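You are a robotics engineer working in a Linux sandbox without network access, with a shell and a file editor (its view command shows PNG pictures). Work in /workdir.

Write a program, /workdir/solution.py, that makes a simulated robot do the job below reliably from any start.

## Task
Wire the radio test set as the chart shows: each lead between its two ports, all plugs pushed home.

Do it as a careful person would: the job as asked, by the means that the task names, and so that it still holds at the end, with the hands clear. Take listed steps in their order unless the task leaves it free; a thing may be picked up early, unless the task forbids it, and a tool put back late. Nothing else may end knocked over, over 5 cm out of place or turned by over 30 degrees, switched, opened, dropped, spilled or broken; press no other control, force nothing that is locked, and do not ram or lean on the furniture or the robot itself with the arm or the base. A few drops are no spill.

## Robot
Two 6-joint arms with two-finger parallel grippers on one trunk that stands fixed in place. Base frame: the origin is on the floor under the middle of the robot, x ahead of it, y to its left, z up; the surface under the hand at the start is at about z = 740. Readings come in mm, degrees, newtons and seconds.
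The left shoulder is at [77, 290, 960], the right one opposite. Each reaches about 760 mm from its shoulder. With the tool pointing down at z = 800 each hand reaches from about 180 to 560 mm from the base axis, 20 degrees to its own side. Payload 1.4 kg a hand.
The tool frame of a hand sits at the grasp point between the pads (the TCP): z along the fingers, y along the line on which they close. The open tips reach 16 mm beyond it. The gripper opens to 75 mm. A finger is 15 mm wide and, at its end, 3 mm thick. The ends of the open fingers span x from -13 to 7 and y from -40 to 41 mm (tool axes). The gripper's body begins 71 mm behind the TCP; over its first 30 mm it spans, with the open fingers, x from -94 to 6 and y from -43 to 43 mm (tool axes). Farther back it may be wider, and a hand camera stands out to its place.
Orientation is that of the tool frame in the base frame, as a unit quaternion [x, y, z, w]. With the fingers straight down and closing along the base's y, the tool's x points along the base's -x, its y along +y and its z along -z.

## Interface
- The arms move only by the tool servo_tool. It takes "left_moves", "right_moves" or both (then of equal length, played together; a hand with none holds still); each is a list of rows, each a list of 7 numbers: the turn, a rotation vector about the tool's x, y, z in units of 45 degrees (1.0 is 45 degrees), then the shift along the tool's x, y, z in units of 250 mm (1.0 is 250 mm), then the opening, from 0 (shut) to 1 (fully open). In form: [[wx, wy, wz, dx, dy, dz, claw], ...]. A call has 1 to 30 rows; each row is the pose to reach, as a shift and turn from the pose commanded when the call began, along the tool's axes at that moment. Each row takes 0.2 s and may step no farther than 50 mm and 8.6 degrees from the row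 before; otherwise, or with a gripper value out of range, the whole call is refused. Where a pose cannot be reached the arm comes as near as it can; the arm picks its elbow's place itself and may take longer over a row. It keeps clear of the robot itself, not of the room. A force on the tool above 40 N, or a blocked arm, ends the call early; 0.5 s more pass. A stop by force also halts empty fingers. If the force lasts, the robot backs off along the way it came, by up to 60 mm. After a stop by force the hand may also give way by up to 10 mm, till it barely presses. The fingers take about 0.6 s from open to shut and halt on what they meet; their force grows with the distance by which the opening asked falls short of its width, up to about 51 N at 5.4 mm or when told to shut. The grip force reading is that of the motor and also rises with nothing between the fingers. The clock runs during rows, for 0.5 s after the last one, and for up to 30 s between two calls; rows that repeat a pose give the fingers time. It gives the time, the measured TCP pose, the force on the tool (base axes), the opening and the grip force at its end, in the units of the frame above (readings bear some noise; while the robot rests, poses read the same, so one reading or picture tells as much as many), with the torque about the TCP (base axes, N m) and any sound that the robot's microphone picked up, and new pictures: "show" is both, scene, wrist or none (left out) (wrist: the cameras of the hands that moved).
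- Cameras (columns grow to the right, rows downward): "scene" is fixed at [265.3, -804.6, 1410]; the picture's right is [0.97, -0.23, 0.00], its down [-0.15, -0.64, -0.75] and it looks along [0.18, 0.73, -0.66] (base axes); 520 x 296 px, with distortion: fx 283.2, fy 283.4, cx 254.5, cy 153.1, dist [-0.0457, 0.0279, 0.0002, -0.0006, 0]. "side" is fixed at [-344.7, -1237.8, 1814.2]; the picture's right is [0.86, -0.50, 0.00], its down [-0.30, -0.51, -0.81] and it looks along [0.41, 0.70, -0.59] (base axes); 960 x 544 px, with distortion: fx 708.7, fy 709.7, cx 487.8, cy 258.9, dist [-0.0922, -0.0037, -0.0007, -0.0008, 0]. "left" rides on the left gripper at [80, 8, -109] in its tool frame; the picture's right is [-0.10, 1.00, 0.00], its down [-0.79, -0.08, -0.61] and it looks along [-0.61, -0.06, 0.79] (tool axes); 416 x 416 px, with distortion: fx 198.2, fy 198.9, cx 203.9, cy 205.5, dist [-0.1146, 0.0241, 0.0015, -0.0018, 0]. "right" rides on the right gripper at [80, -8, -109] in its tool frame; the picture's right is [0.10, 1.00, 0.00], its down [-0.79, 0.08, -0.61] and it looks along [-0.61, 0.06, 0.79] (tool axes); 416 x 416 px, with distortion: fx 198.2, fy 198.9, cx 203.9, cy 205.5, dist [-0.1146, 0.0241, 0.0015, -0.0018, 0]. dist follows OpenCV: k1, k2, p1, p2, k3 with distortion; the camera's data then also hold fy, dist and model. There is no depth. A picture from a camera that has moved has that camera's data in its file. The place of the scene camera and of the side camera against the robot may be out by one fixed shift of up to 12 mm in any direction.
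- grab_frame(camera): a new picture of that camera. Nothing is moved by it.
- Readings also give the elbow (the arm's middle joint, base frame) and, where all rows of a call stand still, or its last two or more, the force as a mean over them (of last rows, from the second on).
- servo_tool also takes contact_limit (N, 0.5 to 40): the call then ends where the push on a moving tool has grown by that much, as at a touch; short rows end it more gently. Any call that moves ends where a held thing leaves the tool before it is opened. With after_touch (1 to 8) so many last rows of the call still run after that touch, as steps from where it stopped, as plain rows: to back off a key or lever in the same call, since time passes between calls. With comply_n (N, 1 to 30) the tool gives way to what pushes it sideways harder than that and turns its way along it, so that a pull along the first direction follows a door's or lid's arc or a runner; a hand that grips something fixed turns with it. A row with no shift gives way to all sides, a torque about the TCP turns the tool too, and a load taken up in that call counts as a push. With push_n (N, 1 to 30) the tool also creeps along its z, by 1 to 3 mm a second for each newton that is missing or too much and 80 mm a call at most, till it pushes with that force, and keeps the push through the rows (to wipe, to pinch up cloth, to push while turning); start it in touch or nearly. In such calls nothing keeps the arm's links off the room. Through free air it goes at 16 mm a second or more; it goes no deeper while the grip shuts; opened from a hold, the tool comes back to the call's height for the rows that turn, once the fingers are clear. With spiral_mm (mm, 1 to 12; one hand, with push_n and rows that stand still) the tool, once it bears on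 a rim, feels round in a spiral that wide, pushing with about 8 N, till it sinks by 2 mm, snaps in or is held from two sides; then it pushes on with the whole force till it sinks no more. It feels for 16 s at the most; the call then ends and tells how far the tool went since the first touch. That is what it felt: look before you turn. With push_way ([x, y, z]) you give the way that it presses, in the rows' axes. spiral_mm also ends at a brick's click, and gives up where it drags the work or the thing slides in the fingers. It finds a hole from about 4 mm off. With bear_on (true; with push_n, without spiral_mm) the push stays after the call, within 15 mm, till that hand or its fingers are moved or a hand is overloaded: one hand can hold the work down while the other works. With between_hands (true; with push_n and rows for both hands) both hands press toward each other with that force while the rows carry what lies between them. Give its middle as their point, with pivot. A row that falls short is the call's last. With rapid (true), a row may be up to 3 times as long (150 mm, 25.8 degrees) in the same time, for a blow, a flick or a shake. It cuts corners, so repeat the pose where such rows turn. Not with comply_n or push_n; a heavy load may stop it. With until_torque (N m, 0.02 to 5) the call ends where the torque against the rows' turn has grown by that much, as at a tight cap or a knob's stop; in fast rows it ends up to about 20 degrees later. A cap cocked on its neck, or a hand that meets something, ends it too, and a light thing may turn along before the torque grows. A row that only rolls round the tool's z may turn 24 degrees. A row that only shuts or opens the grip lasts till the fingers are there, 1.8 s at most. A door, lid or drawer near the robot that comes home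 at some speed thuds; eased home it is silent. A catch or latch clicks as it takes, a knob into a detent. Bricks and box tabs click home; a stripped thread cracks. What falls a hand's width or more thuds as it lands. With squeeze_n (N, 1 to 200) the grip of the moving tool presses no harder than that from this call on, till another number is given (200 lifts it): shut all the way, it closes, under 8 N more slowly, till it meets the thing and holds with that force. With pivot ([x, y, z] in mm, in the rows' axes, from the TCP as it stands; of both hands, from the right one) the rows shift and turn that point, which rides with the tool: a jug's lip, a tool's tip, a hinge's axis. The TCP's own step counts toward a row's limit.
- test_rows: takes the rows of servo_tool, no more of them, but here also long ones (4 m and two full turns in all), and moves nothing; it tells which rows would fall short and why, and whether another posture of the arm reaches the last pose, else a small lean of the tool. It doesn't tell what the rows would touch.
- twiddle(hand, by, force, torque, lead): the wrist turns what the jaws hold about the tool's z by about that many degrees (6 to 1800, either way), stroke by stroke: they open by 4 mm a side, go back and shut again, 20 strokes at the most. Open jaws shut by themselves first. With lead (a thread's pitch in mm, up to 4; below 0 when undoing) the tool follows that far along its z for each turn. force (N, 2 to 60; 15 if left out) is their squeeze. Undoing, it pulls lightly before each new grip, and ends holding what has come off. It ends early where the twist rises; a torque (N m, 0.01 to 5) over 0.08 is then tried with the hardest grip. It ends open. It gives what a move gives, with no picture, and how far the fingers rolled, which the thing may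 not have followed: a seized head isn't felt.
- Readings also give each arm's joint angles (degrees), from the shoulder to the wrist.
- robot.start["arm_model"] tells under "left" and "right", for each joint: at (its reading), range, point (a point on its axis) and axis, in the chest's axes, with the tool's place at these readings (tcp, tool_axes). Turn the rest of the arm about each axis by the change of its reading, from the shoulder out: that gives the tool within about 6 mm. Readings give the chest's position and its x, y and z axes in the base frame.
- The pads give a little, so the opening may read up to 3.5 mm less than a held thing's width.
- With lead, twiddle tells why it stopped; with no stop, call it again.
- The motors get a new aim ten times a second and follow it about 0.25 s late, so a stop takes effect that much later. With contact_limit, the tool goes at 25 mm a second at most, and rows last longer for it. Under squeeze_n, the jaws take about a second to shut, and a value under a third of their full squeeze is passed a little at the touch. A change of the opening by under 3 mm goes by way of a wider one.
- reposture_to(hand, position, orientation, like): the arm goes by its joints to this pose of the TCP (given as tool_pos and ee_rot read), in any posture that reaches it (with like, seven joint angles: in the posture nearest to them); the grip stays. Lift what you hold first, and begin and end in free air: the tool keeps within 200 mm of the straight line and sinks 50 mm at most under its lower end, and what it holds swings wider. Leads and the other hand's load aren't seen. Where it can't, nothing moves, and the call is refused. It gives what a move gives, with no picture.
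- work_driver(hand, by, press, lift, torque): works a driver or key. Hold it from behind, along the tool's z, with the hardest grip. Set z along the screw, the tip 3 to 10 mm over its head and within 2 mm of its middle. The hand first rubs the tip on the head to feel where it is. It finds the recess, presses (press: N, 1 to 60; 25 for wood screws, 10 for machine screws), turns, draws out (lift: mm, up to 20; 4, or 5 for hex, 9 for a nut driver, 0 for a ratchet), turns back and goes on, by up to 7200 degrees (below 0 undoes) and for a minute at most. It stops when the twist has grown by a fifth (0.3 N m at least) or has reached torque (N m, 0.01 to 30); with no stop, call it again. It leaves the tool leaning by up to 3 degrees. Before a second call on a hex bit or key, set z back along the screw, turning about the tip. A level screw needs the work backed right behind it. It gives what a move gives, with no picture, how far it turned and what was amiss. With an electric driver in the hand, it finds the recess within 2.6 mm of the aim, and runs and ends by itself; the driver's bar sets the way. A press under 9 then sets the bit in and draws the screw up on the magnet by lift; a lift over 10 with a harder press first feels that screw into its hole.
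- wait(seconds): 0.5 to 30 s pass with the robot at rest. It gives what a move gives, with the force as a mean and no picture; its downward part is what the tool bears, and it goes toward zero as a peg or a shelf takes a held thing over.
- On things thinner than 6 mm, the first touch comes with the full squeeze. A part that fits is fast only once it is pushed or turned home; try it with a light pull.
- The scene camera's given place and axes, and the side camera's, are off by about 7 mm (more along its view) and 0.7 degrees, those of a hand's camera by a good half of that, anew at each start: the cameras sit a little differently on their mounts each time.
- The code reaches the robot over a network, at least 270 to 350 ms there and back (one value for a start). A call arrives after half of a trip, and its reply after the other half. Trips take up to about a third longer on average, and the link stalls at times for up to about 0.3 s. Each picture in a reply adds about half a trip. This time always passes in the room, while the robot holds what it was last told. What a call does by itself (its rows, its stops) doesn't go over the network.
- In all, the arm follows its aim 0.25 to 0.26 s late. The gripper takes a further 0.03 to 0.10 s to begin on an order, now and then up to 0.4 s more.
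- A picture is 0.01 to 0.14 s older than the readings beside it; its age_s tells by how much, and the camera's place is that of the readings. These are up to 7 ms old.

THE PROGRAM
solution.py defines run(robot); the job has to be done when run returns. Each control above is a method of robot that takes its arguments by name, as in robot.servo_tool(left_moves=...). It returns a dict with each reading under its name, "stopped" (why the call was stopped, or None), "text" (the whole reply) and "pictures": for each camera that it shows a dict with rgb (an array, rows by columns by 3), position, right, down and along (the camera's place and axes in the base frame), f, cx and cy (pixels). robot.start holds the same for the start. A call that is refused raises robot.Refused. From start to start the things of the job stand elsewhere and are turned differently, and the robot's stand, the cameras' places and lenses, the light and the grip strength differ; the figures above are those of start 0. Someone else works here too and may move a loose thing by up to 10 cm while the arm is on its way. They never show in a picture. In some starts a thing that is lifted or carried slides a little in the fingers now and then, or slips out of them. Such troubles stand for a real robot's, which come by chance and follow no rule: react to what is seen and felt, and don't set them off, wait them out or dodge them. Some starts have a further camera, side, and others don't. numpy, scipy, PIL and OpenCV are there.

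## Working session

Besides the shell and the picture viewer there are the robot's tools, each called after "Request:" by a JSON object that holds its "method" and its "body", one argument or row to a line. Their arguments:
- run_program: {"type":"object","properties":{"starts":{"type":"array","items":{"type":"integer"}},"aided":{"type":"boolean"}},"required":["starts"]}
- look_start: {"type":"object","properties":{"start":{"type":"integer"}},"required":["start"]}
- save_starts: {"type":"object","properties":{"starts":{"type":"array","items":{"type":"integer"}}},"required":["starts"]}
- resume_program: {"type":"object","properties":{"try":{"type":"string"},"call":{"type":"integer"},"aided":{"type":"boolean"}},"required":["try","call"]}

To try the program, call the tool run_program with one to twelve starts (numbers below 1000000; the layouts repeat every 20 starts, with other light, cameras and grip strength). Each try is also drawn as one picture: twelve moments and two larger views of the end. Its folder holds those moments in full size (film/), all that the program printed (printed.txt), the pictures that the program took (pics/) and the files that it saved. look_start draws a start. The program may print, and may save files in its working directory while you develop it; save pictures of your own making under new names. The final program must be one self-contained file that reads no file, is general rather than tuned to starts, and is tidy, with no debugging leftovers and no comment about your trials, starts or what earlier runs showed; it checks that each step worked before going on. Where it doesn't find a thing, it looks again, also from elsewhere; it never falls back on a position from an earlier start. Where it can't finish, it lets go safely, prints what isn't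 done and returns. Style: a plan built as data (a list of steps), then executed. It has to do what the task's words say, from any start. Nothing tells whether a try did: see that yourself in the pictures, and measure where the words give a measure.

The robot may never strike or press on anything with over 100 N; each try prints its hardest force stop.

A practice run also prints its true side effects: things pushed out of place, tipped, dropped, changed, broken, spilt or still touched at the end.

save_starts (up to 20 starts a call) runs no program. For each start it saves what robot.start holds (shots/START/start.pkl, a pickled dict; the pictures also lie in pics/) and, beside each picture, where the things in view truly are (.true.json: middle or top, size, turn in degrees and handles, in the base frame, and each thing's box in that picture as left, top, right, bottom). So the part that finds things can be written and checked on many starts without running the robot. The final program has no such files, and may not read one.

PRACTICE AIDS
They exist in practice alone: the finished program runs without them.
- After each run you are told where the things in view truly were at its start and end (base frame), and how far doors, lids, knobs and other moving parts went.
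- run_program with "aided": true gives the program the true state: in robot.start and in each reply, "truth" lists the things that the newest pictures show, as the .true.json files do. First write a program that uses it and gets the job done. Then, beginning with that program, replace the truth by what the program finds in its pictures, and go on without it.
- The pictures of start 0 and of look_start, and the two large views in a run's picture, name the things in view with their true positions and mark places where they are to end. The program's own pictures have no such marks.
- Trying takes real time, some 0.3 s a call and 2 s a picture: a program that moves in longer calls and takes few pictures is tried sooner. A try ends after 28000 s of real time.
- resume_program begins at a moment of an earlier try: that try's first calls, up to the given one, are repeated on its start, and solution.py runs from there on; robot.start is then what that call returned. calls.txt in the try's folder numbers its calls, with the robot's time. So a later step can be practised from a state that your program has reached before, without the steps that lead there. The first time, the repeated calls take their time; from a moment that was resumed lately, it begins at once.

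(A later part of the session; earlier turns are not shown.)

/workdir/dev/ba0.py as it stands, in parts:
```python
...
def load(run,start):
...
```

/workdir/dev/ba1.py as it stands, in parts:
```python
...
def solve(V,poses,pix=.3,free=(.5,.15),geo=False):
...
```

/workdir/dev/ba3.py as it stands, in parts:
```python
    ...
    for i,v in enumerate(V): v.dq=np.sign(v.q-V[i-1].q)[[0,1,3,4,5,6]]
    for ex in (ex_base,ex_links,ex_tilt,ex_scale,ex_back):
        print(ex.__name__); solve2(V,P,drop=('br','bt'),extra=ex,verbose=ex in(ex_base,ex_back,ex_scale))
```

View /workdir/v/a.png

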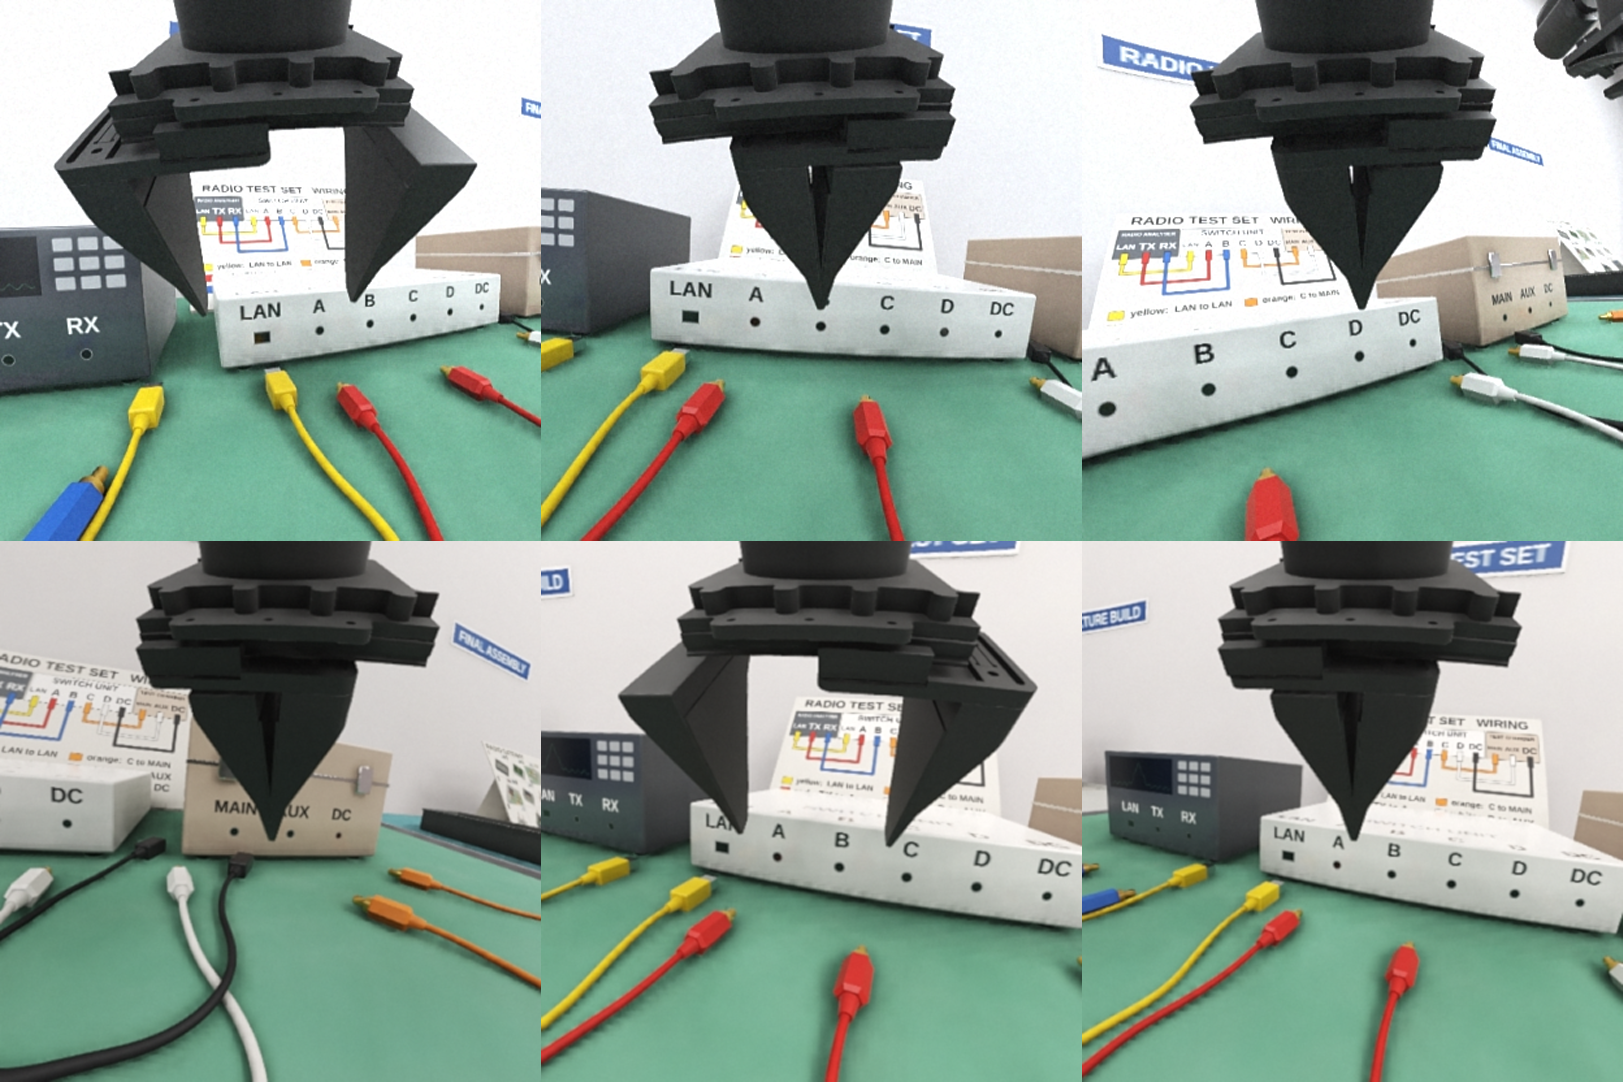

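```bash
cd /workdir; cat > dev/fr0.py <<'E'
import pickle,sys,numpy as np
from scipy.spatial.transform import Rotation as Rot
np.set_printoptions(precision=2,suppress=True,linewidth=200,sign=' ')
J=[0,1,3,4,5,6]
class Chain:
    def __init__(s,m):
        s.a=np.array(m['axis'])[J]; s.a/=np.linalg.norm(s.a,axis=1)[:,None]; s.p=np.array(m['point'])[J]+[0,0,960]; s.at=np.radians(m['at'])[J]
        s.t=np.array(m['tcp'])+[0,0,960]; s.R=Rot.from_matrix(np.array(m['tool_axes']).T).as_matrix()
    def fk(s,q):
        R=np.eye(3);t=np.zeros(3);A=[];P=[]
        for a,p,d in zip(s.a,s.p,q-s.at):
            A.append(R@a);P.append(R@p+t); Rj=Rot.from_rotvec(a*d).as_matrix(); t=R@(p-Rj@p)+t; R=R@Rj
        return R@s.t+t,R@s.R,np.array(A),np.array(P)
    def ik(s,p,R,q):
        for i in range(20):
            t,Q,A,P=s.fk(q); e=np.r_[p-t,Rot.from_matrix(R@Q.T).as_rotvec()]
            q=q+np.linalg.solve(np.c_[np.cross(A,t-P),A].T,e)
            if np.abs(e).max()<1e-4: break
        return q
if __name__=='__main__':
  for run,st in (('004_start0',0),('003_start2',2)):
    am=pickle.load(open(f'shots/{st}/start.pkl','rb'))['arm_model']
    C={s:Chain(am[s]) for s in am}; last={}
    for e in pickle.load(open(f'runs/{run}/log.pkl','rb')):
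        s=e['side'];r=e['r']
        if s+'_tool_pos' not in r: continue
        q0=np.radians(r[s+'_joint angles'])[J]
        q=C[s].ik(np.array(r[s+'_tool_pos']),Rot.from_quat(r[s+'_ee_rot']).as_matrix(),q0); c=C[s].ik(e['cp'],e['cR'],q0)
        lq,lc=last.get(s,(q,c)); last[s]=q,c
        print(f"{e['tag']:7s}",s[0],'dc',np.degrees(c-lc),'dq',np.degrees(q-lq),'e',np.degrees(c-q))
E
python dev/fr0.py
```

```text
park    r dc [ 0.  0.  0.  0.  0.  0.] dq [ 0.  0.  0.  0.  0.  0.] e [-0.19  0.85 -1.17  0.02  0.13 -1.91]
a       l dc [ 0.  0.  0.  0.  0.  0.] dq [ 0.  0.  0.  0.  0.  0.] e [-0.15  0.18  0.65 -4.82 -0.02 -1.23]
b       l dc [ -1.45  16.23  -3.3  -13.08  -1.02  -1.05] dq [ -1.46  16.09  -1.66 -15.29  -0.68  -1.77] e [-0.14  0.32 -0.99 -2.61 -0.36 -0.51]
hold    l dc [-0. -0.  0.  0. -0. -0.] dq [-0.04 -0.09 -0.15 -1.77 -0.06 -0.18] e [-0.09  0.41 -0.84 -0.84 -0.3  -0.33]
hold    l dc [ 0.  0. -0. -0.  0.  0.] dq [-0.04  0.02 -0.07  0.05 -0.02 -0.03] e [-0.06  0.39 -0.77 -0.89 -0.27 -0.3 ]
step0   l dc [-0.09  0.32 -0.46  0.13 -0.06 -0.06] dq [-0.05  0.07 -0.45  0.1  -0.11 -0.03] e [-0.09  0.64 -0.78 -0.86 -0.23 -0.33]
step0   l dc [-0.08  0.32 -0.46  0.13 -0.06 -0.06] dq [-0.24  0.32 -0.38 -0.11 -0.14 -0.19] e [ 0.06  0.63 -0.85 -0.62 -0.14 -0.19]
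step0   l dc [-0.08  0.32 -0.46  0.13 -0.06 -0.06] dq [ 0.07  0.34 -0.34 -0.1   0.06  0.03] e [-0.09  0.61 -0.97 -0.38 -0.26 -0.29]
step0   l dc [-0.08  0.32 -0.46  0.14 -0.06 -0.06] dq [ 0.    0.2  -0.48 -0.07  0.09  0.06] e [-0.17  0.73 -0.95 -0.17 -0.41 -0.4 ]
step0   l dc [ 0.08 -0.32  0.46 -0.14  0.06  0.06] dq [ 0.    0.01 -0.11  0.09  0.    0.  ] e [-0.09  0.4  -0.38 -0.4  -0.36 -0.35]
step0   l dc [ 0.08 -0.32  0.46 -0.13  0.06  0.06] dq [ 0.  0.  0.  0.  0.  0.] e [-0.01  0.08  0.08 -0.54 -0.3  -0.29]
step0   l dc [ 0.08 -0.32  0.46 -0.13  0.06  0.06] dq [-0.01 -0.02  0.03 -0.04 -0.16 -0.08] e [ 0.09 -0.22  0.5  -0.63 -0.08 -0.15]
step0   l dc [ 0.09 -0.32  0.46 -0.13  0.06  0.06] dq [ 0.08  0.03  0.25 -0.    0.13  0.05] e [ 0.09 -0.57  0.71 -0.76 -0.15 -0.14]
step0   l dc [ 0.09 -0.32  0.46 -0.13  0.06  0.06] dq [-0.04 -0.06  0.62 -0.06 -0.14 -0.07] e [ 0.22 -0.83  0.54 -0.83  0.06 -0.01]
step0   l dc [ 0.09 -0.32  0.45 -0.12  0.06  0.06] dq [ 0.13  0.04  0.12  0.09  0.16  0.08] e [ 0.18 -1.19  0.88 -1.04 -0.05 -0.03]
step0   l dc [ 0.09 -0.32  0.45 -0.12  0.06  0.06] dq [-0.01 -0.39  0.73 -0.2  -0.07 -0.09] e [ 0.28 -1.12  0.6  -0.96  0.08  0.13]
step0   l dc [ 0.09 -0.32  0.45 -0.12  0.06  0.07] dq [ 0.05 -0.34  0.42 -0.22  0.06  0.02] e [ 0.32 -1.11  0.64 -0.86  0.09  0.17]
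step0   l dc [-0.35  1.29 -1.82  0.49 -0.25 -0.26] dq [-0.08 -0.03 -0.2   0.11 -0.11  0.07] e [ 0.05  0.21 -0.97 -0.47 -0.05 -0.15]
step1   l dc [-0.44 -0.06  0.1  -0.08 -0.31 -0.31] dq [-0.15 -0.01 -0.14  0.05  0.06 -0.06] e [-0.24  0.16 -0.73 -0.61 -0.42 -0.41]
step1   l dc [-0.44 -0.06  0.1  -0.08 -0.31 -0.31] dq [-0.44 -0.05  0.04 -0.03 -0.26 -0.22] e [-0.24  0.16 -0.68 -0.66 -0.46 -0.51]
step1   l dc [-0.44 -0.05  0.09 -0.08 -0.31 -0.31] dq [-0.6   0.02 -0.06  0.07 -0.57 -0.49] e [-0.07  0.09 -0.53 -0.81 -0.2  -0.33]
step1   l dc [-0.44 -0.05  0.09 -0.07 -0.31 -0.31] dq [-0.33  0.09 -0.07 -0.05 -0.23 -0.24] e [-0.18 -0.05 -0.37 -0.84 -0.28 -0.4 ]
step1   l dc [ 0.44  0.05 -0.09  0.07  0.31  0.31] dq [ 0.07 -0.02 -0.02  0.04  0.05  0.05] e [ 0.19  0.02 -0.44 -0.81 -0.01 -0.13]
step1   l dc [ 0.44  0.05 -0.09  0.08  0.31  0.31] dq [ 0.23 -0.08  0.02  0.05 -0.03 -0.01] e [ 0.4   0.15 -0.56 -0.78  0.33  0.19]
step1   l dc [ 0.44  0.06 -0.1   0.08  0.31  0.31] dq [ 0.4   0.02  0.09 -0.25  0.06 -0.  ] e [ 0.44  0.19 -0.74 -0.45  0.57  0.5 ]
step1   l dc [ 0.44  0.06 -0.1   0.08  0.31  0.31] dq [ 0.3   0.02 -0.08  0.1   0.01  0.06] e [ 0.57  0.23 -0.76 -0.47  0.86  0.76]
step1   l dc [ 0.43  0.06 -0.1   0.09  0.3   0.31] dq [ 0.4  -0.02 -0.08  0.13  0.28  0.29] e [ 0.6   0.31 -0.79 -0.51  0.89  0.78]
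step1   l dc [ 0.43  0.06 -0.11  0.09  0.3   0.31] dq [ 0.63 -0.02 -0.12  0.14  0.29  0.39] e [ 0.41  0.39 -0.78 -0.56  0.9   0.71]
step1   l dc [ 0.43  0.06 -0.11  0.09  0.3   0.31] dq [ 0.35  0.   -0.01 -0.21  0.28  0.22] e [ 0.49  0.46 -0.88 -0.26  0.93  0.8 ]
step1   l dc [ 0.43  0.07 -0.12  0.1   0.3   0.31] dq [ 0.49  0.03 -0.08 -0.    0.35  0.34] e [ 0.43  0.49 -0.91 -0.16  0.88  0.77]
step1   l dc [-1.73 -0.25  0.44 -0.37 -1.21 -1.25] dq [-0.99  0.08 -0.04 -0.04  0.08 -0.03] e [-0.31  0.16 -0.43 -0.49 -0.41 -0.45]
step2   l dc [ 0.   -0.54 -0.11  0.65  0.    0.  ] dq [-0.03 -0.01 -0.02  0.03 -0.02 -0.02] e [-0.28 -0.37 -0.52  0.12 -0.39 -0.43]
step2   l dc [ 0.   -0.53 -0.11  0.65  0.    0.  ] dq [-0.05 -0.01 -0.05  0.21 -0.05 -0.01] e [-0.23 -0.89 -0.58  0.56 -0.34 -0.42]
step2   l dc [-0.   -0.53 -0.12  0.65 -0.   -0.  ] dq [ 0.05 -0.36  0.11  0.25  0.04  0.04] e [-0.29 -1.07 -0.8   0.95 -0.37 -0.46]
step2   l dc [-0.   -0.52 -0.12  0.65 -0.   -0.  ] dq [-0.06 -0.54 -0.22  0.86 -0.06 -0.03] e [-0.23 -1.05 -0.7   0.74 -0.32 -0.43]
step2   l dc [ 0.    0.52  0.12 -0.65  0.    0.  ] dq [ 0.  0. -0. -0.  0. -0.] e [-0.23 -0.53 -0.58  0.09 -0.32 -0.43]
step2   l dc [-0.    0.53  0.12 -0.65  0.   -0.  ] dq [-0.   -0.01 -0.03  0.04 -0.   -0.  ] e [-0.22  0.01 -0.43 -0.59 -0.31 -0.42]
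step2   l dc [-0.    0.53  0.11 -0.65 -0.   -0.  ] dq [-0.01  0.04  0.   -0.15  0.01 -0.02] e [-0.22  0.5  -0.33 -1.08 -0.33 -0.4 ]
step2   l dc [ 0.    0.54  0.11 -0.65  0.    0.  ] dq [ 0.04  0.37  0.04 -0.41  0.03  0.03] e [-0.25  0.67 -0.26 -1.32 -0.35 -0.43]
step2   l dc [-0.    0.54  0.1  -0.65 -0.   -0.  ] dq [-0.05  0.59 -0.1  -0.66 -0.12 -0.02] e [-0.2   0.62 -0.05 -1.31 -0.23 -0.41]
step2   l dc [ 0.    0.55  0.1  -0.65  0.    0.  ] dq [ 0.    0.42  0.01 -0.65  0.03 -0.03] e [-0.2   0.75  0.03 -1.31 -0.27 -0.39]
step2   l dc [-0.    0.55  0.09 -0.65 -0.    0.  ] dq [ 0.    0.33 -0.01 -0.47  0.02 -0.02] e [-0.21  0.97  0.14 -1.49 -0.29 -0.37]
step2   l dc [-0.    0.56  0.09 -0.64  0.   -0.  ] dq [-0.05  0.61  0.01 -0.88  0.   -0.07] e [-0.16  0.91  0.21 -1.25 -0.29 -0.3 ]
step2   l dc [ 0.   -2.2  -0.38  2.58  0.    0.  ] dq [-0.06 -0.45  0.02  0.67 -0.08 -0.01] e [-0.09 -0.85 -0.19  0.66 -0.21 -0.29]
dither  l dc [-0. -0.  0. -0. -0. -0.] dq [-0.35 -0.17  0.08  0.33 -0.17 -0.26] e [ 0.25 -0.67 -0.27  0.33 -0.04 -0.03]
away    l dc [-2.53 -1.22 -2.41  3.41 -1.77 -1.81] dq [-2.03 -1.17 -1.74  2.25 -1.03 -1.04] e [-0.24 -0.73 -0.93  1.49 -0.78 -0.8 ]
back    l dc [ 2.53  1.22  2.41 -3.41  1.77  1.81] dq [ 1.95 -0.05  1.01 -0.53  0.12  0.32] e [ 0.33  0.55  0.47 -1.39  0.87  0.69]
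dither  l dc [-0.  0. -0. -0.  0. -0.] dq [ 0.2   0.56  0.59 -1.61  0.48  0.46] e [ 0.14 -0.01 -0.13  0.22  0.39  0.23]
away    l dc [-2.53 -1.22 -2.41  3.41 -1.77 -1.81] dq [-2.26 -0.34 -1.73  2.19 -0.69 -0.85] e [-0.13 -0.89 -0.81  1.43 -0.69 -0.73]
back    l dc [ 2.53  1.22  2.41 -3.41  1.77  1.81] dq [ 1.94 -0.17  0.8  -0.2   0.11  0.31] e [ 0.45  0.5   0.8  -1.78  0.97  0.76]
a       l dc [ 37.82  11.7  -34.16  33.64  24.37  31.16] dq [ 38.35  11.81 -33.23  29.39  23.85  30.67] e [-0.08  0.39 -0.12  2.47  1.49  1.26]
b       l dc [-3.31  8.99 -2.68 -7.99 -1.86 -3.21] dq [-3.39  8.68 -1.66 -3.71  0.22 -1.1 ] e [-0.    0.7  -1.14 -1.8  -0.59 -0.85]
hold    l dc [-0.  0. -0. -0. -0. -0.] dq [ 0.02  0.04 -0.39 -0.86 -0.13 -0.3 ] e [-0.02  0.66 -0.74 -0.94 -0.46 -0.55]
hold    l dc [ 0.  0.  0.  0.  0.  0.] dq [ 0.02  0.01  0.01 -0.08  0.11  0.09] e [-0.05  0.65 -0.75 -0.86 -0.57 -0.64]
step0   l dc [-0.21  0.22 -0.37  0.05 -0.12 -0.2 ] dq [-0.05  0.03 -0.27  0.   -0.09 -0.22] e [-0.2   0.84 -0.85 -0.82 -0.6  -0.62]
step0   l dc [-0.21  0.22 -0.37  0.05 -0.12 -0.2 ] dq [-0.2   0.   -0.1  -0.03 -0.15 -0.32] e [-0.2   1.05 -1.12 -0.73 -0.57 -0.5 ]
step0   l dc [-0.21  0.22 -0.38  0.06 -0.12 -0.19] dq [-0.13  0.15 -0.49  0.09 -0.03 -0.06] e [-0.28  1.12 -1.01 -0.77 -0.65 -0.63]
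step0   l dc [-0.2   0.22 -0.38  0.06 -0.12 -0.19] dq [-0.26  0.44 -0.59 -0.02 -0.2  -0.12] e [-0.23  0.9  -0.8  -0.69 -0.57 -0.7 ]
step0   l dc [ 0.2  -0.22  0.38 -0.06  0.12  0.19] dq [ 0.04  0.02 -0.03 -0.   -0.01 -0.09] e [-0.06  0.66 -0.39 -0.75 -0.44 -0.43]
step0   l dc [ 0.21 -0.22  0.38 -0.06  0.12  0.19] dq [ 0.14 -0.06  0.12 -0.19  0.02 -0.03] e [ 0.    0.5  -0.14 -0.61 -0.35 -0.2 ]
step0   l dc [ 0.21 -0.22  0.37 -0.05  0.12  0.2 ] dq [ 0.06  0.   -0.01  0.04  0.04  0.06] e [ 0.15  0.27  0.25 -0.7  -0.26 -0.07]
step0   l dc [ 0.21 -0.22  0.37 -0.05  0.12  0.2 ] dq [ 0.08 -0.02  0.    0.03  0.01 -0.05] e [ 0.28  0.07  0.62 -0.77 -0.15  0.18]
step0   l dc [ 0.21 -0.22  0.37 -0.05  0.12  0.2 ] dq [ 0.05 -0.01  0.01  0.02  0.03  0.05] e [ 0.44 -0.14  0.97 -0.84 -0.06  0.33]
step0   l dc [ 0.21 -0.22  0.36 -0.04  0.12  0.2 ] dq [ 0.27 -0.06  0.42 -0.08 -0.1   0.02] e [ 0.38 -0.29  0.92 -0.81  0.16  0.51]
step0   l dc [ 0.21 -0.22  0.36 -0.04  0.12  0.2 ] dq [ 0.24 -0.    0.44 -0.25  0.04  0.16] e [ 0.35 -0.51  0.84 -0.6   0.24  0.56]
step0   l dc [ 0.21 -0.22  0.36 -0.04  0.12  0.21] dq [ 0.23 -0.04  0.34  0.1   0.03  0.21] e [ 0.34 -0.68  0.86 -0.73  0.34  0.55]
step0   l dc [-0.85  0.87 -1.45  0.17 -0.48 -0.81] dq [-0.27  0.11 -0.18  0.2  -0.03  0.14] e [-0.24  0.08 -0.41 -0.77 -0.12 -0.4 ]
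step1   l dc [-0.21 -0.24  0.44 -0.31 -0.12 -0.19] dq [-0.26 -0.07  0.08 -0.11 -0.11 -0.12] e [-0.19 -0.09 -0.05 -0.96 -0.13 -0.47]
step1   l dc [-0.21 -0.23  0.44 -0.3  -0.12 -0.2 ] dq [-0.3  -0.04  0.04 -0.29  0.03 -0.14] e [-0.1  -0.29  0.35 -0.98 -0.27 -0.52]
step1   l dc [-0.21 -0.23  0.44 -0.3  -0.12 -0.2 ] dq [-0.15  0.05  0.17 -0.37 -0.09 -0.28] e [-0.16 -0.57  0.61 -0.91 -0.3  -0.44]
step1   l dc [-0.21 -0.23  0.43 -0.3  -0.12 -0.2 ] dq [-0.12 -0.03  0.14 -0.06  0.06  0.  ] e [-0.25 -0.77  0.91 -1.15 -0.48 -0.64]
step1   l dc [ 0.21  0.23 -0.43  0.3   0.12  0.2 ] dq [-0.02 -0.    0.1  -0.11 -0.01 -0.02] e [-0.02 -0.54  0.37 -0.74 -0.34 -0.42]
step1   l dc [ 0.21  0.23 -0.44  0.3   0.12  0.2 ] dq [ 0.07  0.01 -0.01  0.01  0.   -0.06] e [ 0.12 -0.31 -0.05 -0.45 -0.23 -0.17]
step1   l dc [ 0.21  0.23 -0.44  0.3   0.12  0.2 ] dq [ 0.14 -0.03  0.07 -0.07 -0.04  0.02] e [ 0.19 -0.05 -0.56 -0.07 -0.07  0.01]
step1   l dc [ 0.21  0.24 -0.44  0.31  0.12  0.19] dq [ 0.08  0.02 -0.03  0.02  0.01 -0.05] e [ 0.32  0.17 -0.97  0.21  0.04  0.25]
step1   l dc [ 0.2   0.24 -0.45  0.31  0.12  0.19] dq [ 0.02  0.02 -0.32 -0.05  0.03  0.04] e [ 0.5   0.39 -1.1   0.56  0.13  0.41]
step1   l dc [ 0.2   0.24 -0.45  0.31  0.12  0.19] dq [ 0.34  0.   -0.75  0.08  0.01  0.02] e [ 0.35  0.62 -0.8   0.79  0.24  0.58]
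step1   l dc [ 0.2   0.24 -0.45  0.31  0.11  0.19] dq [ 0.27  0.03 -0.32  0.37  0.1   0.38] e [ 0.29  0.83 -0.93  0.72  0.25  0.39]
step1   l dc [ 0.2   0.24 -0.45  0.31  0.11  0.19] dq [ 0.07  0.03 -0.41  0.13 -0.04  0.01] e [ 0.42  1.05 -0.97  0.9   0.41  0.57]
step1   l dc [-0.81 -0.96  1.8  -1.23 -0.46 -0.77] dq [-0.25  0.01 -0.01  0.23  0.01  0.06] e [-0.14  0.08  0.84 -0.57 -0.06 -0.26]
step2   l dc [-0.   -0.3  -0.09  0.39 -0.   -0.  ] dq [-0.05  0.    0.05  0.    0.06 -0.05] e [-0.09 -0.22  0.7  -0.18 -0.12 -0.21]
step2   l dc [ 0.   -0.3  -0.09  0.39  0.    0.  ] dq [ 0.01 -0.07  0.13 -0.14 -0.08  0.01] e [-0.1  -0.45  0.48  0.34 -0.04 -0.22]
step2   l dc [-0.   -0.29 -0.09  0.39 -0.   -0.  ] dq [-0.01  0.04 -0.09  0.12  0.08 -0.01] e [-0.09 -0.78  0.48  0.61 -0.12 -0.21]
step2   l dc [-0.   -0.29 -0.1   0.39  0.   -0.  ] dq [ 0.01 -0.07  0.23  0.03 -0.03 -0.04] e [-0.11 -1.01  0.15  0.97 -0.09 -0.17]
step2   l dc [ 0.    0.29  0.1  -0.39  0.    0.  ] dq [-0.03  0.   -0.05  0.13 -0.08  0.02] e [-0.08 -0.72  0.3   0.45 -0.01 -0.19]
step2   l dc [-0.    0.29  0.09 -0.39  0.   -0.  ] dq [ 0.    0.03 -0.07  0.12  0.09 -0.  ] e [-0.08 -0.46  0.47 -0.05 -0.1  -0.18]
step2   l dc [ 0.    0.3   0.09 -0.39 -0.    0.  ] dq [ 0.01  0.    0.02 -0.02  0.01  0.01] e [-0.09 -0.16  0.54 -0.42 -0.1  -0.19]
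step2   l dc [ 0.    0.3   0.09 -0.39  0.    0.  ] dq [-0.03  0.    0.03 -0.05 -0.02 -0.03] e [-0.06  0.13  0.59 -0.76 -0.09 -0.17]
step2   l dc [ 0.    0.3   0.08 -0.39  0.    0.  ] dq [-0.03 -0.01  0.   -0.26 -0.06  0.04] e [-0.04  0.45  0.67 -0.89 -0.02 -0.21]
step2   l dc [-0.    0.3   0.08 -0.38  0.   -0.  ] dq [ 0.02  0.02 -0.01 -0.17 -0.01 -0.02] e [-0.06  0.73  0.76 -1.1  -0.01 -0.19]
step2   l dc [ 0.    0.31  0.08 -0.38  0.    0.  ] dq [ 0.01  0.07  0.03 -0.55  0.08 -0.03] e [-0.07  0.97  0.81 -0.94 -0.1  -0.16]
step2   l dc [-0.    0.31  0.07 -0.38  0.   -0.  ] dq [ 0.02  0.24  0.21 -0.44  0.01  0.02] e [-0.09  1.03  0.67 -0.87 -0.11 -0.18]
step2   l dc [ 0.   -1.22 -0.32  1.53  0.    0.  ] dq [-0.03 -0.02 -0.02  0.03 -0.02 -0.03] e [-0.06 -0.17  0.38  0.63 -0.09 -0.15]
dither  l dc [ 0.  0.  0. -0.  0.  0.] dq [ 0.03  0.04  0.61  0.62  0.03  0.15] e [-0.09 -0.21 -0.23  0.01 -0.12 -0.3 ]
away    l dc [-2.07 -1.52 -0.17  0.73 -1.2  -1.94] dq [-2.03 -0.2   0.05  0.19 -0.53 -1.35] e [-0.13 -1.53 -0.45  0.54 -0.79 -0.9 ]
back    l dc [ 2.07  1.52  0.17 -0.73  1.2   1.94] dq [ 1.74 -0.13  0.1  -0.1  -0.18  0.4 ] e [ 0.2   0.12 -0.39 -0.09  0.58  0.64]
dither  l dc [ 0.  0.  0. -0.  0.  0.] dq [ 0.07  0.03 -0.14 -0.06  0.06  0.37] e [ 0.14  0.09 -0.25 -0.03  0.53  0.28]
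away    l dc [-2.07 -1.52 -0.17  0.73 -1.2  -1.94] dq [-1.96  0.02 -0.01 -0.02 -0.08 -0.95] e [ 0.03 -1.45 -0.41  0.72 -0.59 -0.72]
back    l dc [ 2.07  1.52  0.17 -0.73  1.2   1.94] dq [ 2.06 -0.09  0.07 -0.07 -0.11  0.59] e [ 0.03  0.15 -0.31  0.07  0.72  0.63]
over    l dc [-52.4  -13.92  38.58 -34.51 -35.14 -40.67] dq [-52.19 -14.    38.08 -33.03 -33.5  -39.16] e [-0.18  0.23  0.19 -1.41 -0.91 -0.87]
touch   l dc [  0.    10.94  -0.06 -10.88   0.     0.  ] dq [  0.03  10.03   0.09 -10.73  -0.16  -0.25] e [-0.21  1.15  0.04 -1.57 -0.76 -0.62]
park    r dc [ 0.  0.  0.  0.  0.  0.] dq [ 0.  0.  0.  0.  0.  0.] e [-0.34  0.66 -1.04 -0.46 -0.09 -1.83]
cal     l dc [ 0.  0.  0.  0.  0.  0.] dq [ 0.  0.  0.  0.  0.  0.] e [ 0.34 -0.78  0.64 -0.7  -0.05  0.76]
cal     l dc [ 11.48  20.5   12.22 -47.71   4.85   2.76] dq [ 11.2   18.89  12.27 -47.17   3.96   2.96] e [ 0.62  0.84  0.6  -1.24  0.84  0.56]
cal     l dc [  9.73  18.19 -49.46  76.62  -0.38   7.12] dq [ 10.01  18.09 -48.17  74.82   1.05   6.82] e [ 0.35  0.94 -0.69  0.56 -0.59  0.85]
cal     l dc [ 7.48  4.42  1.7  -6.73 -4.11 -3.08] dq [ 7.73  4.59  0.41 -5.6  -3.88 -1.83] e [ 0.09  0.77  0.61 -0.57 -0.81 -0.39]
cal     l dc [ 10.02 -14.09  46.29 -84.5   18.74  11.27] dq [  9.81 -14.05  46.15 -84.18  17.24  10.45] e [ 0.3   0.73  0.75 -0.89  0.68  0.42]
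cal     l dc [ -0.54  15.91 -65.05  88.47 -12.56  27.92] dq [  0.11  15.63 -63.54  86.92 -11.19  28.11] e [-0.35  1.01 -0.75  0.66 -0.69  0.23]
cal     l dc [ 13.11  -2.3   43.63 -74.27  25.37  -5.02] dq [ 12.52  -2.68  42.67 -72.43  23.94  -4.13] e [ 0.24  1.39  0.21 -1.17  0.73 -0.65]
cal     l dc [ -0.78  24.12 -74.5   87.36 -22.26  11.72] dq [ -0.41  23.52 -72.67  85.24 -20.87  10.39] e [-0.13  1.99 -1.62  0.95 -0.66  0.68]
cal     l dc [  9.6  -12.53  24.14 -28.35   5.44 -19.81] dq [  9.41  -9.11  22.26 -26.6    4.08 -18.42] e [ 0.06 -1.43  0.26 -0.79  0.71 -0.72]
cal     l dc [ -3.56  44.03 -81.36  63.42 -15.89   8.42] dq [ -0.6   19.28 -41.71  25.57  -3.42   2.51] e [ -2.9   23.32 -39.39  37.05 -11.76   5.19]
cal     l dc [  1.73 -42.19  96.88 -92.49  26.21 -10.79] dq [ -1.97 -25.39  83.52 -96.34  16.56 -19.42] e [  0.8    6.52 -26.03  40.9   -2.11  13.82]
cal     l dc [-3.88 -8.85 12.59 -4.44 -0.94 -1.53] dq [-5.24 -6.02 10.38 -5.2  -1.4  -1.39] e [  2.16   3.69 -23.83  41.66  -1.65  13.68]
cal     l dc [ -4.56   2.12 -12.12  33.18  -1.97  33.94] dq [-4.42 -4.15 -6.12 33.53  1.51 34.58] e [  2.02   9.96 -29.82  41.31  -5.12  13.04]
cal     l dc [ -4.03 -11.05  10.25   1.62 -16.72 -45.25] dq [ -5.56 -10.62   7.3    5.41 -18.07 -43.83] e [  3.55   9.53 -26.87  37.51  -3.78  11.62]
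cal     l dc [-7.01 -8.18  4.67  3.68  0.18  3.4 ] dq [-9.18 -8.58  4.35  3.66 -2.7   1.05] e [  5.72   9.93 -26.55  37.53  -0.9   13.97]
cal     l dc [-11.38 -11.41  43.25 -72.6    0.78 -16.03] dq [-14.65  16.8   23.26 -79.11 -13.17 -10.1 ] e [  8.99 -18.28  -6.56  44.05  13.06   8.04]
cal     l dc [ -5.2   -4.81 -15.54  45.1   -4.03 -10.28] dq [ -5.71 -17.3   -4.76  48.43  -1.68 -14.94] e [  9.5   -5.79 -17.35  40.72  10.7   12.7 ]
cal     l dc [ -2.41   0.2   16.75 -35.45  25.18  31.25] dq [ -2.34  14.21   6.34 -44.1   20.29  35.07] e [  9.44 -19.8   -6.94  49.36  15.6    8.88]
cal     l dc [-20.61   2.52 -26.76  58.61 -31.14 -33.11] dq [-19.95 -10.36 -22.18  75.13 -27.83 -37.72] e [  8.77  -6.92 -11.52  32.85  12.29  13.5 ]
cal     l dc [ -5.88  -0.07  -1.16   2.77   1.13 -28.93] dq [ -5.69   1.55  -2.25   2.66  -0.28 -28.93] e [  8.58  -8.54 -10.43  32.96  13.7   13.5 ]
cal     l dc [ 21.11  20.58 -10.28   2.79   4.48  22.16] dq [ 23.9   13.05 -10.51   5.14  13.28  21.89] e [  5.78  -1.01 -10.2   30.61   4.89  13.77]
cal     l dc [ 31.44 -11.66  33.77 -66.73  31.52  53.84] dq [ 28.32   5.01  34.61 -91.5   27.57  50.44] e [  8.9  -17.67 -11.04  55.38   8.84  17.17]
up      l dc [-24.28   0.72 -35.    68.5  -31.24 -21.69] dq [-23.2  -22.95 -24.29  85.52 -26.59 -17.7 ] e [  7.82   6.   -21.75  38.36   4.19  13.18]
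park    l dc [-40.57  -6.08  -6.45  12.53  -0.   -40.57] dq [-41.65   5.67 -14.01  18.14 -11.21 -40.37] e [  8.9   -5.76 -14.19  32.75  15.39  12.98]
cal     r dc [ 14.62  11.52   6.07  -9.55   6.17 -23.45] dq [ 14.21  11.55   4.35  -9.43   5.57 -24.63] e [ 0.08  0.64  0.68 -0.58  0.51 -0.65]
cal     r dc [ -0.14 -24.4   50.31 -78.85 -11.11  36.28] dq [ -0.59 -22.75  50.29 -78.42 -11.24  34.92] e [ 0.52 -1.01  0.7  -1.02  0.65  0.71]
cal     r dc [20.14 10.8   0.14 -5.09 29.5  33.1 ] dq [20.48  9.19  1.7  -6.13 29.5  33.2 ] e [ 0.18  0.6  -0.85  0.02  0.65  0.61]
cal     r dc [ 8.27 -2.11 -9.78 13.5   2.5   5.59] dq [  8.23  -0.82 -10.43  12.93   2.33   5.65] e [ 0.22 -0.69 -0.2   0.58  0.83  0.54]
cal     r dc [ -3.35  21.64 -49.15  73.91 -33.12 -17.13] dq [ -3.03  20.12 -48.54  73.71 -31.42 -16.07] e [-0.1   0.82 -0.81  0.79 -0.88 -0.52]
cal     r dc [ 16.45 -20.61  21.99 -25.95  18.8   22.15] dq [ 15.98 -19.13  20.64 -24.53  17.12  20.9 ] e [ 0.37 -0.66  0.54 -0.63  0.8   0.74]
cal     r dc [ -1.7   28.98 -26.13  21.83 -17.56   6.86] dq [ -1.05  27.2  -24.1   20.06 -15.94   6.88] e [-0.28  1.11 -1.5   1.14 -0.82  0.72]
cal     r dc [  3.09  19.61 -40.82  20.33  -1.94 -20.54] dq [  2.36  18.95 -40.28  18.8   -2.08 -19.29] e [ 0.45  1.77 -2.04  2.66 -0.68 -0.53]
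cal     r dc [ 14.64 -25.12  63.75 -84.4   33.57  10.41] dq [ 14.66 -22.09  61.44 -81.08  31.84   9.6 ] e [ 0.43 -1.27  0.28 -0.66  1.05  0.28]
cal     r dc [  9.33  20.78 -31.15  35.4   16.94  35.56] dq [  9.73  17.83 -29.14  33.31  17.09  35.  ] e [ 0.03  1.69 -1.73  1.43  0.9   0.83]
cal     r dc [ -6.87 -26.38  36.56 -35.92 -18.05 -36.71] dq [ -6.73 -23.67  34.19 -33.56 -16.35 -35.55] e [-0.11 -1.02  0.64 -0.93 -0.8  -0.33]
cal     r dc [ -7.9    9.79 -10.32  15.51   1.26  12.94] dq [-7.85  7.5  -8.3  13.54 -0.24 11.81] e [-0.17  1.27 -1.38  1.04  0.7   0.8 ]
cal     r dc [-4.02 -5.37  8.98 -1.11  1.84  7.3 ] dq [-4.16 -3.33  7.56 -0.1   1.64  7.34] e [-0.02 -0.77  0.04  0.03  0.9   0.76]
cal     r dc [ -8.13 -11.18  23.78 -32.54  -7.11 -18.21] dq [ -8.02 -10.66  22.91 -31.31  -5.52 -17.04] e [-0.13 -1.29  0.92 -1.2  -0.69 -0.41]
cal     r dc [-15.52  10.22 -48.28  88.4  -24.88  -5.84] dq [-15.45   8.25 -47.03  86.69 -24.65  -5.71] e [-0.2   0.67 -0.33  0.51 -0.92 -0.54]
cal     r dc [ -9.93 -27.49  48.04 -63.08  -9.68 -38.94] dq [ -9.62 -25.99  47.12 -61.95  -9.46 -38.76] e [-0.51 -0.83  0.58 -0.62 -1.14 -0.72]
cal     r dc [ -1.42  -0.82  13.27 -23.99  20.28  21.09] dq [ -1.66  -1.64  13.39 -24.35  18.25  19.52] e [-0.27 -0.01  0.46 -0.26  0.89  0.85]
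cal     r dc [-13.15   3.69 -19.73  42.15 -15.82 -38.73] dq [-13.13   3.07 -18.81  41.52 -14.38 -37.41] e [-0.29  0.61 -0.46  0.36 -0.55 -0.46]
cal     r dc [-16.07   8.     2.16 -13.14 -20.55 -29.9 ] dq [-16.34   7.83   1.63 -11.77 -20.46 -29.94] e [-0.02  0.78  0.07 -1.01 -0.64 -0.42]
cal     r dc [ -7.42   7.73  -0.63 -21.48  -0.73  32.47] dq [ -7.42   7.72  -0.15 -20.95  -1.62  31.14] e [-0.02  0.8  -0.4  -1.54  0.26  0.91]
cal     r dc [ 22.6   -5.79 -28.75  65.42  26.33  26.35] dq [ 22.26  -5.81 -28.71  63.57  25.85  26.66] e [ 0.32  0.82 -0.45  0.31  0.74  0.61]
cal     r dc [ 33.6    3.36  32.75 -62.21  20.52  27.98] dq [ 33.95   3.66  31.92 -61.2   20.5   28.01] e [-0.03  0.51  0.38 -0.71  0.75  0.58]
up      r dc [ -6.53  -0.75 -36.64  68.36 -17.18  -8.06] dq [ -6.08  -1.57 -34.78  63.92 -15.22  -6.12] e [-0.48  1.33 -1.48  3.73 -1.21 -1.36]
        l dc [ 57.92  18.57  -6.   -12.57   0.    57.92] dq [ 61.89   1.37   6.58 -14.39  16.36  57.9 ] e [  4.93  11.45 -26.76  34.57  -0.97  13.  ]
        r dc [ 14.47  -6.53  12.4  -25.4   -4.37 -29.78] dq [ 13.55  -4.14  10.59 -20.62  -4.73 -29.67] e [ 0.44 -1.06  0.33 -1.06 -0.85 -1.47]
finger  r dc [ -3.94   0.9    8.12 -20.42 -37.1  -35.73] dq [ -3.3   -0.83   8.08 -20.34 -37.   -36.75] e [-0.2   0.66  0.37 -1.13 -0.94 -0.45]
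        l dc [ 17.57 -20.37  38.68 -49.59  34.17   7.74] dq [ 15.49  -1.64  37.35 -75.81  29.06   1.99] e [  7.01  -7.27 -25.44  60.79   4.14  18.75]
        l dc [-4.25  3.55 -3.71 -2.17 -2.28 -4.28] dq [-2.97  0.93 -4.52  1.34 -1.75 -2.02] e [  5.73  -4.65 -24.63  57.28   3.61  16.49]
```

```bash
cd /workdir; cat > dev/fr1.py <<'E'
import sys; sys.path.insert(0,'dev')
from fr0 import *
am=pickle.load(open(f'shots/0/start.pkl','rb'))['arm_model']
C={s:Chain(am[s]) for s in am}; E=[];T=[]
for e in pickle.load(open(f'runs/004_start0/log.pkl','rb')):
    s=e['side'];r=e['r']
    if not e['tag'].startswith('step'): continue
    q0=np.radians(r[s+'_joint angles'])[J]
    q=C[s].ik(np.array(r[s+'_tool_pos']),Rot.from_quat(r[s+'_ee_rot']).as_matrix(),q0); c=C[s].ik(e['cp'],e['cR'],q0)
    t,Q,A,P=C[s].fk(q); tau=np.c_[np.cross(A,t-P)/1000,A]@np.r_[r[s+'_wrist_force'],r[s+'_ft_torque']]
    E.append(np.degrees(c-q));T.append(tau)
E=np.array(E);T=np.array(T)
for j in range(6):
    k=np.polyfit(E[:,j],T[:,j],1); print(j,k,np.corrcoef(E[:,j],T[:,j])[0,1].round(2),(np.std(T[:,j]-np.polyval(k,E[:,j]))/abs(k[0])).round(2))
E
python dev/fr1.py; grep -E "^(down|up)" runs/004_start0/printed.txt; sed -i 's/for ex in (ex_base,ex_links,ex_tilt,ex_scale,ex_back)/for ex in (ex_base,ex_back)/' dev/ba3.py; python dev/ba3.py
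```

```text
0 [-0.48  0.04] -0.43 0.53
1 [-0.12  0.05] -0.25 2.42
2 [-0.81  0.05] -0.89 0.34
3 [ 0.13  0.14] 0.25 2.36
4 [ 0.12  0.01] 0.34 0.95
5 [-0.06  0.  ] -0.41 0.87
down [400.2, 330.5, 741.9] [-1.47, -0.09, 3.56] None [-6.6, 29.5, 0.0, 152.1, -46.5, 86.0, -4.1]
down [400.3, 330.7, 741.7] [-3.03, -0.18, 6.38] None [-6.6, 29.7, 0.0, 152.2, -47.0, 86.0, -4.1]
down [400.3, 330.9, 741.4] [-6.14, -0.26, 10.47] None [-6.6, 30.0, 0.0, 152.5, -47.9, 86.0, -4.2]
down [400.3, 330.8, 741.1] [-10.28, -1.14, 15.31] None [-6.6, 30.3, 0.0, 152.6, -48.5, 86.0, -4.2]
down [400.1, 331.6, 740.8] [-12.19, -1.89, 17.8] None [-6.7, 30.6, 0.0, 152.9, -49.6, 86.0, -4.2]
down [400.1, 331.6, 740.5] [-14.66, -1.8, 21.18] None [-6.7, 31.0, 0.0, 153.3, -50.8, 85.9, -4.2]
up [400.1, 331.5, 740.5] [-13.63, -1.92, 18.93] None [-6.7, 31.0, 0.0, 153.3, -50.8, 85.9, -4.2]
up [400.1, 331.5, 740.6] [-12.6, -1.64, 16.89] None [-6.7, 31.0, 0.0, 153.3, -50.9, 85.9, -4.2]
up [400.1, 331.4, 740.7] [-10.67, -1.48, 13.17] None [-6.7, 31.0, 0.0, 153.3, -50.8, 85.9, -4.2]
up [400.1, 330.9, 740.6] [-7.4, -1.02, 7.79] None [-6.7, 30.9, 0.0, 153.3, -50.7, 85.9, -4.2]
up [400.1, 331.4, 740.9] [-5.86, -1.22, 5.5] None [-6.8, 30.6, 0.0, 153.0, -49.7, 85.9, -4.3]
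up [400.1, 331.6, 741.2] [-3.71, -1.08, 2.89] None [-6.8, 30.3, 0.0, 152.8, -48.9, 85.8, -4.3]
up [400.1, 331.1, 741.5] [-0.98, -0.37, -0.94] None [-6.7, 30.0, 0.0, 152.6, -48.1, 85.8, -4.3]
up [399.7, 331.3, 741.7] [-0.34, -0.29, -1.74] None [-6.8, 29.8, 0.0, 152.5, -47.5, 85.8, -4.3]
up [397.7, 331.1, 742.3] [0.23, -0.43, -2.33] None [-6.8, 29.1, 0.0, 152.5, -46.2, 85.8, -4.3]
up [397.5, 331.1, 744.1] [-0.28, 0.03, -2.04] None [-6.8, 28.5, 0.0, 152.5, -45.4, 85.8, -4.4]
up [397.2, 330.9, 745.3] [0.35, -0.33, -2.44] None [-6.8, 28.0, 0.0, 152.5, -44.8, 85.8, -4.4]
up [397.5, 331.1, 747.8] [0.14, -0.34, -1.96] None [-6.8, 27.3, 0.0, 152.5, -44.2, 85.8, -4.4]
ex_base
cost 453 prior 43 n 509 rms [0.1  0.07] plugs 90 [0.37 0.32] E rms [0.41 0.45 0.21 0.06 0.1  0.14]
{'analyser': [475.1, 290.0, -0.0], 'switch': [475.1, -30.0, -0.1], 'chamber': [474.9, -350.0, -0.0]}
{'analyser': array([-0.06,  9.02,  9.03]), 'switch': array([0.  , 8.93, 8.99]), 'chamber': array([0.06, 8.86, 8.95])}
q0:-0.38(0.1) q1:-0.48(0.3) q2:1.25(0.2) q3:-4.02(0.2) q4:-1.85(0.1) q5:-0.02(1.3) g1:0.55(0.2) g2:0.11(0.2) g3:2.49(0.6) g4:0.55(1.4) mt0:-9.86(0.5) mt1:1.78(1.1) mt2:8.02(0.8) mr0:-0.70(0.1) mr1:-0.33(0.1) mr2:-0.92(1.3) Br0:0.42(0.1) Br1:-1.71(0.2) Bt0:-12.79(0.7) Bt1:1.92(0.7) Bt2:-2.08(1.7)
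q0:0.50(0.1) q1:-0.70(0.3) q2:0.15(0.2) q3:0.94(0.2) q4:1.70(0.1) q5:0.67(1.3) g1:0.52(0.2) g2:0.40(0.3) g3:2.89(0.6) g4:1.39(1.4) mt0:-4.16(0.5) mt1:1.00(1.1) mt2:9.88(0.7) mr0:-0.29(0.1) mr1:0.17(0.1) mr2:1.72(1.3) Br0:0.04(0.1) Br1:-0.89(0.2) Bt0:6.39(0.7) Bt1:-0.27(0.7) Bt2:-6.66(1.6)
ex_back
cost 362 prior 42 n 509 rms [0.09 0.07] plugs 90 [0.35 0.33] E rms [0.25 0.22 0.15 0.05 0.07 0.08]
{'analyser': [475.1, 289.9, -0.0], 'switch': [475.1, -30.0, -0.0], 'chamber': [474.9, -350.0, 0.0]}
{'analyser': array([-0.08,  9.04,  9.05]), 'switch': array([-0.  ,  8.92,  8.98]), 'chamber': array([0.05, 8.86, 8.94])}
q0:-0.49(0.1) q1:-0.13(0.6) q2:0.96(0.4) q3:-4.06(0.2) q4:-1.92(0.2) q5:0.03(1.3) g1:0.52(0.3) g2:0.15(0.3) g3:2.22(0.7) g4:0.42(1.5) mt0:-10.05(0.5) mt1:1.44(1.1) mt2:7.62(1.0) mr0:-0.79(0.2) mr1:-0.24(0.1) mr2:-0.74(1.3) Br0:0.33(0.1) Br1:-1.80(0.2) Bt0:-13.07(0.8) Bt1:1.86(0.9) Bt2:-2.24(2.2) Lt1:-0.50(0.9) Lt2:0.23(1.1) Lt3:-0.46(1.2) Lt4:0.19(0.9) Lt5:-0.78(1.8) K_0:-0.11(0.0) K_1:-0.04(0.0) K_2:-0.01(0.0) K_3:0.01(0.0) K_4:-0.09(0.0) K_5:-0.06(0.0)
q0:0.46(0.1) q1:-0.39(0.6) q2:-0.02(0.5) q3:1.00(0.2) q4:1.68(0.1) q5:0.55(1.3) g1:0.47(0.3) g2:0.31(0.5) g3:2.54(0.8) g4:1.21(1.4) mt0:-4.45(0.6) mt1:1.36(1.1) mt2:9.54(0.8) mr0:-0.30(0.1) mr1:0.15(0.2) mr2:1.84(1.3) Br0:0.08(0.1) Br1:-0.94(0.2) Bt0:5.92(0.9) Bt1:-0.33(0.9) Bt2:-6.70(2.3) Lt1:-0.59(0.8) Lt2:-0.29(1.4) Lt3:-0.48(1.4) Lt4:-0.20(0.7) Lt5:0.17(1.8) K_0:-0.16(0.0) K_1:-0.03(0.0) K_2:-0.00(0.0) K_3:-0.02(0.1) K_4:-0.11(0.0) K_5:-0.06(0.0)
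ex_base
cost 591 prior 29 n 495 rms [0.1  0.09] plugs 77 [0.26 0.38] E rms [0.53 0.56 0.27 0.2  0.19 0.16]
{'analyser': [525.0, 139.9, -0.0], 'switch': [524.9, -180.3, 0.0], 'chamber': [524.7, -500.1, -0.0]}
{'analyser': array([0.11, 9.13, 9.22]), 'switch': array([0.01, 9.12, 9.17]), 'chamber': array([-0.11,  9.23,  9.3 ])}
q0:-0.51(0.1) q1:0.97(0.4) q2:0.36(0.2) q3:-1.36(0.2) q4:-1.59(0.2) q5:-0.58(1.3) g1:-0.69(0.2) g2:0.49(0.2) g3:2.93(0.6) g4:0.85(1.5) mt0:1.59(0.6) mt1:0.86(1.2) mt2:-2.42(0.9) mr0:0.16(0.2) mr1:-0.76(0.1) mr2:2.98(1.3) Br0:0.38(0.1) Br1:-0.91(0.2) Bt0:-3.40(0.8) Bt1:-3.27(0.9) Bt2:1.79(2.0)
q0:0.09(0.1) q1:-0.02(0.3) q2:0.23(0.2) q3:3.23(0.2) q4:0.59(0.1) q5:0.53(1.3) g1:0.34(0.2) g2:0.29(0.3) g3:3.04(0.6) g4:1.31(1.4) mt0:4.91(0.5) mt1:1.57(1.1) mt2:-7.48(0.7) mr0:-0.25(0.1) mr1:0.06(0.1) mr2:0.47(1.3) Br0:-0.03(0.1) Br1:-1.17(0.2) Bt0:16.97(0.8) Bt1:-0.59(0.7) Bt2:-6.06(1.6)
ex_back
cost 479 prior 27 n 495 rms [0.1  0.09] plugs 77 [0.25 0.38] E rms [0.46 0.38 0.21 0.19 0.17 0.11]
{'analyser': [525.2, 139.9, -0.1], 'switch': [524.9, -180.4, -0.0], 'chamber': [524.6, -500.1, -0.0]}
{'analyser': array([0.15, 9.13, 9.24]), 'switch': array([0.01, 9.11, 9.18]), 'chamber': array([-0.16,  9.22,  9.27])}
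q0:-0.57(0.1) q1:0.65(0.7) q2:0.39(0.4) q3:-0.83(0.2) q4:-1.62(0.2) q5:-0.61(1.3) g1:-0.49(0.3) g2:0.25(0.3) g3:0.94(0.9) g4:0.51(1.5) mt0:0.32(0.7) mt1:0.10(1.2) mt2:-2.24(1.1) mr0:0.00(0.2) mr1:-0.66(0.2) mr2:3.08(1.3) Br0:0.21(0.1) Br1:-0.99(0.2) Bt0:-4.81(1.0) Bt1:-1.62(1.2) Bt2:-4.81(2.6) Lt1:4.12(1.1) Lt2:1.03(1.2) Lt3:-1.44(1.4) Lt4:-0.37(1.1) Lt5:-0.83(2.1) K_0:-0.10(0.0) K_1:-0.11(0.0) K_2:-0.01(0.0) K_3:-0.17(0.1) K_4:-0.12(0.0) K_5:-0.03(0.0)
q0:-0.02(0.1) q1:0.31(0.5) q2:-0.24(0.5) q3:3.34(0.2) q4:0.62(0.1) q5:0.43(1.3) g1:0.38(0.3) g2:0.41(0.5) g3:2.66(0.8) g4:0.89(1.4) mt0:4.23(0.6) mt1:1.77(1.2) mt2:-7.33(0.8) mr0:-0.27(0.1) mr1:0.00(0.2) mr2:0.52(1.3) Br0:0.06(0.1) Br1:-1.13(0.2) Bt0:15.76(0.9) Bt1:-0.68(1.0) Bt2:-5.14(2.3) Lt1:-0.45(0.8) Lt2:1.01(1.5) Lt3:-0.64(1.4) Lt4:0.24(0.8) Lt5:-1.04(1.8) K_0:-0.14(0.0) K_1:-0.06(0.0) K_2:-0.01(0.0) K_3:-0.03(0.1) K_4:-0.14(0.0) K_5:-0.05(0.0)
```

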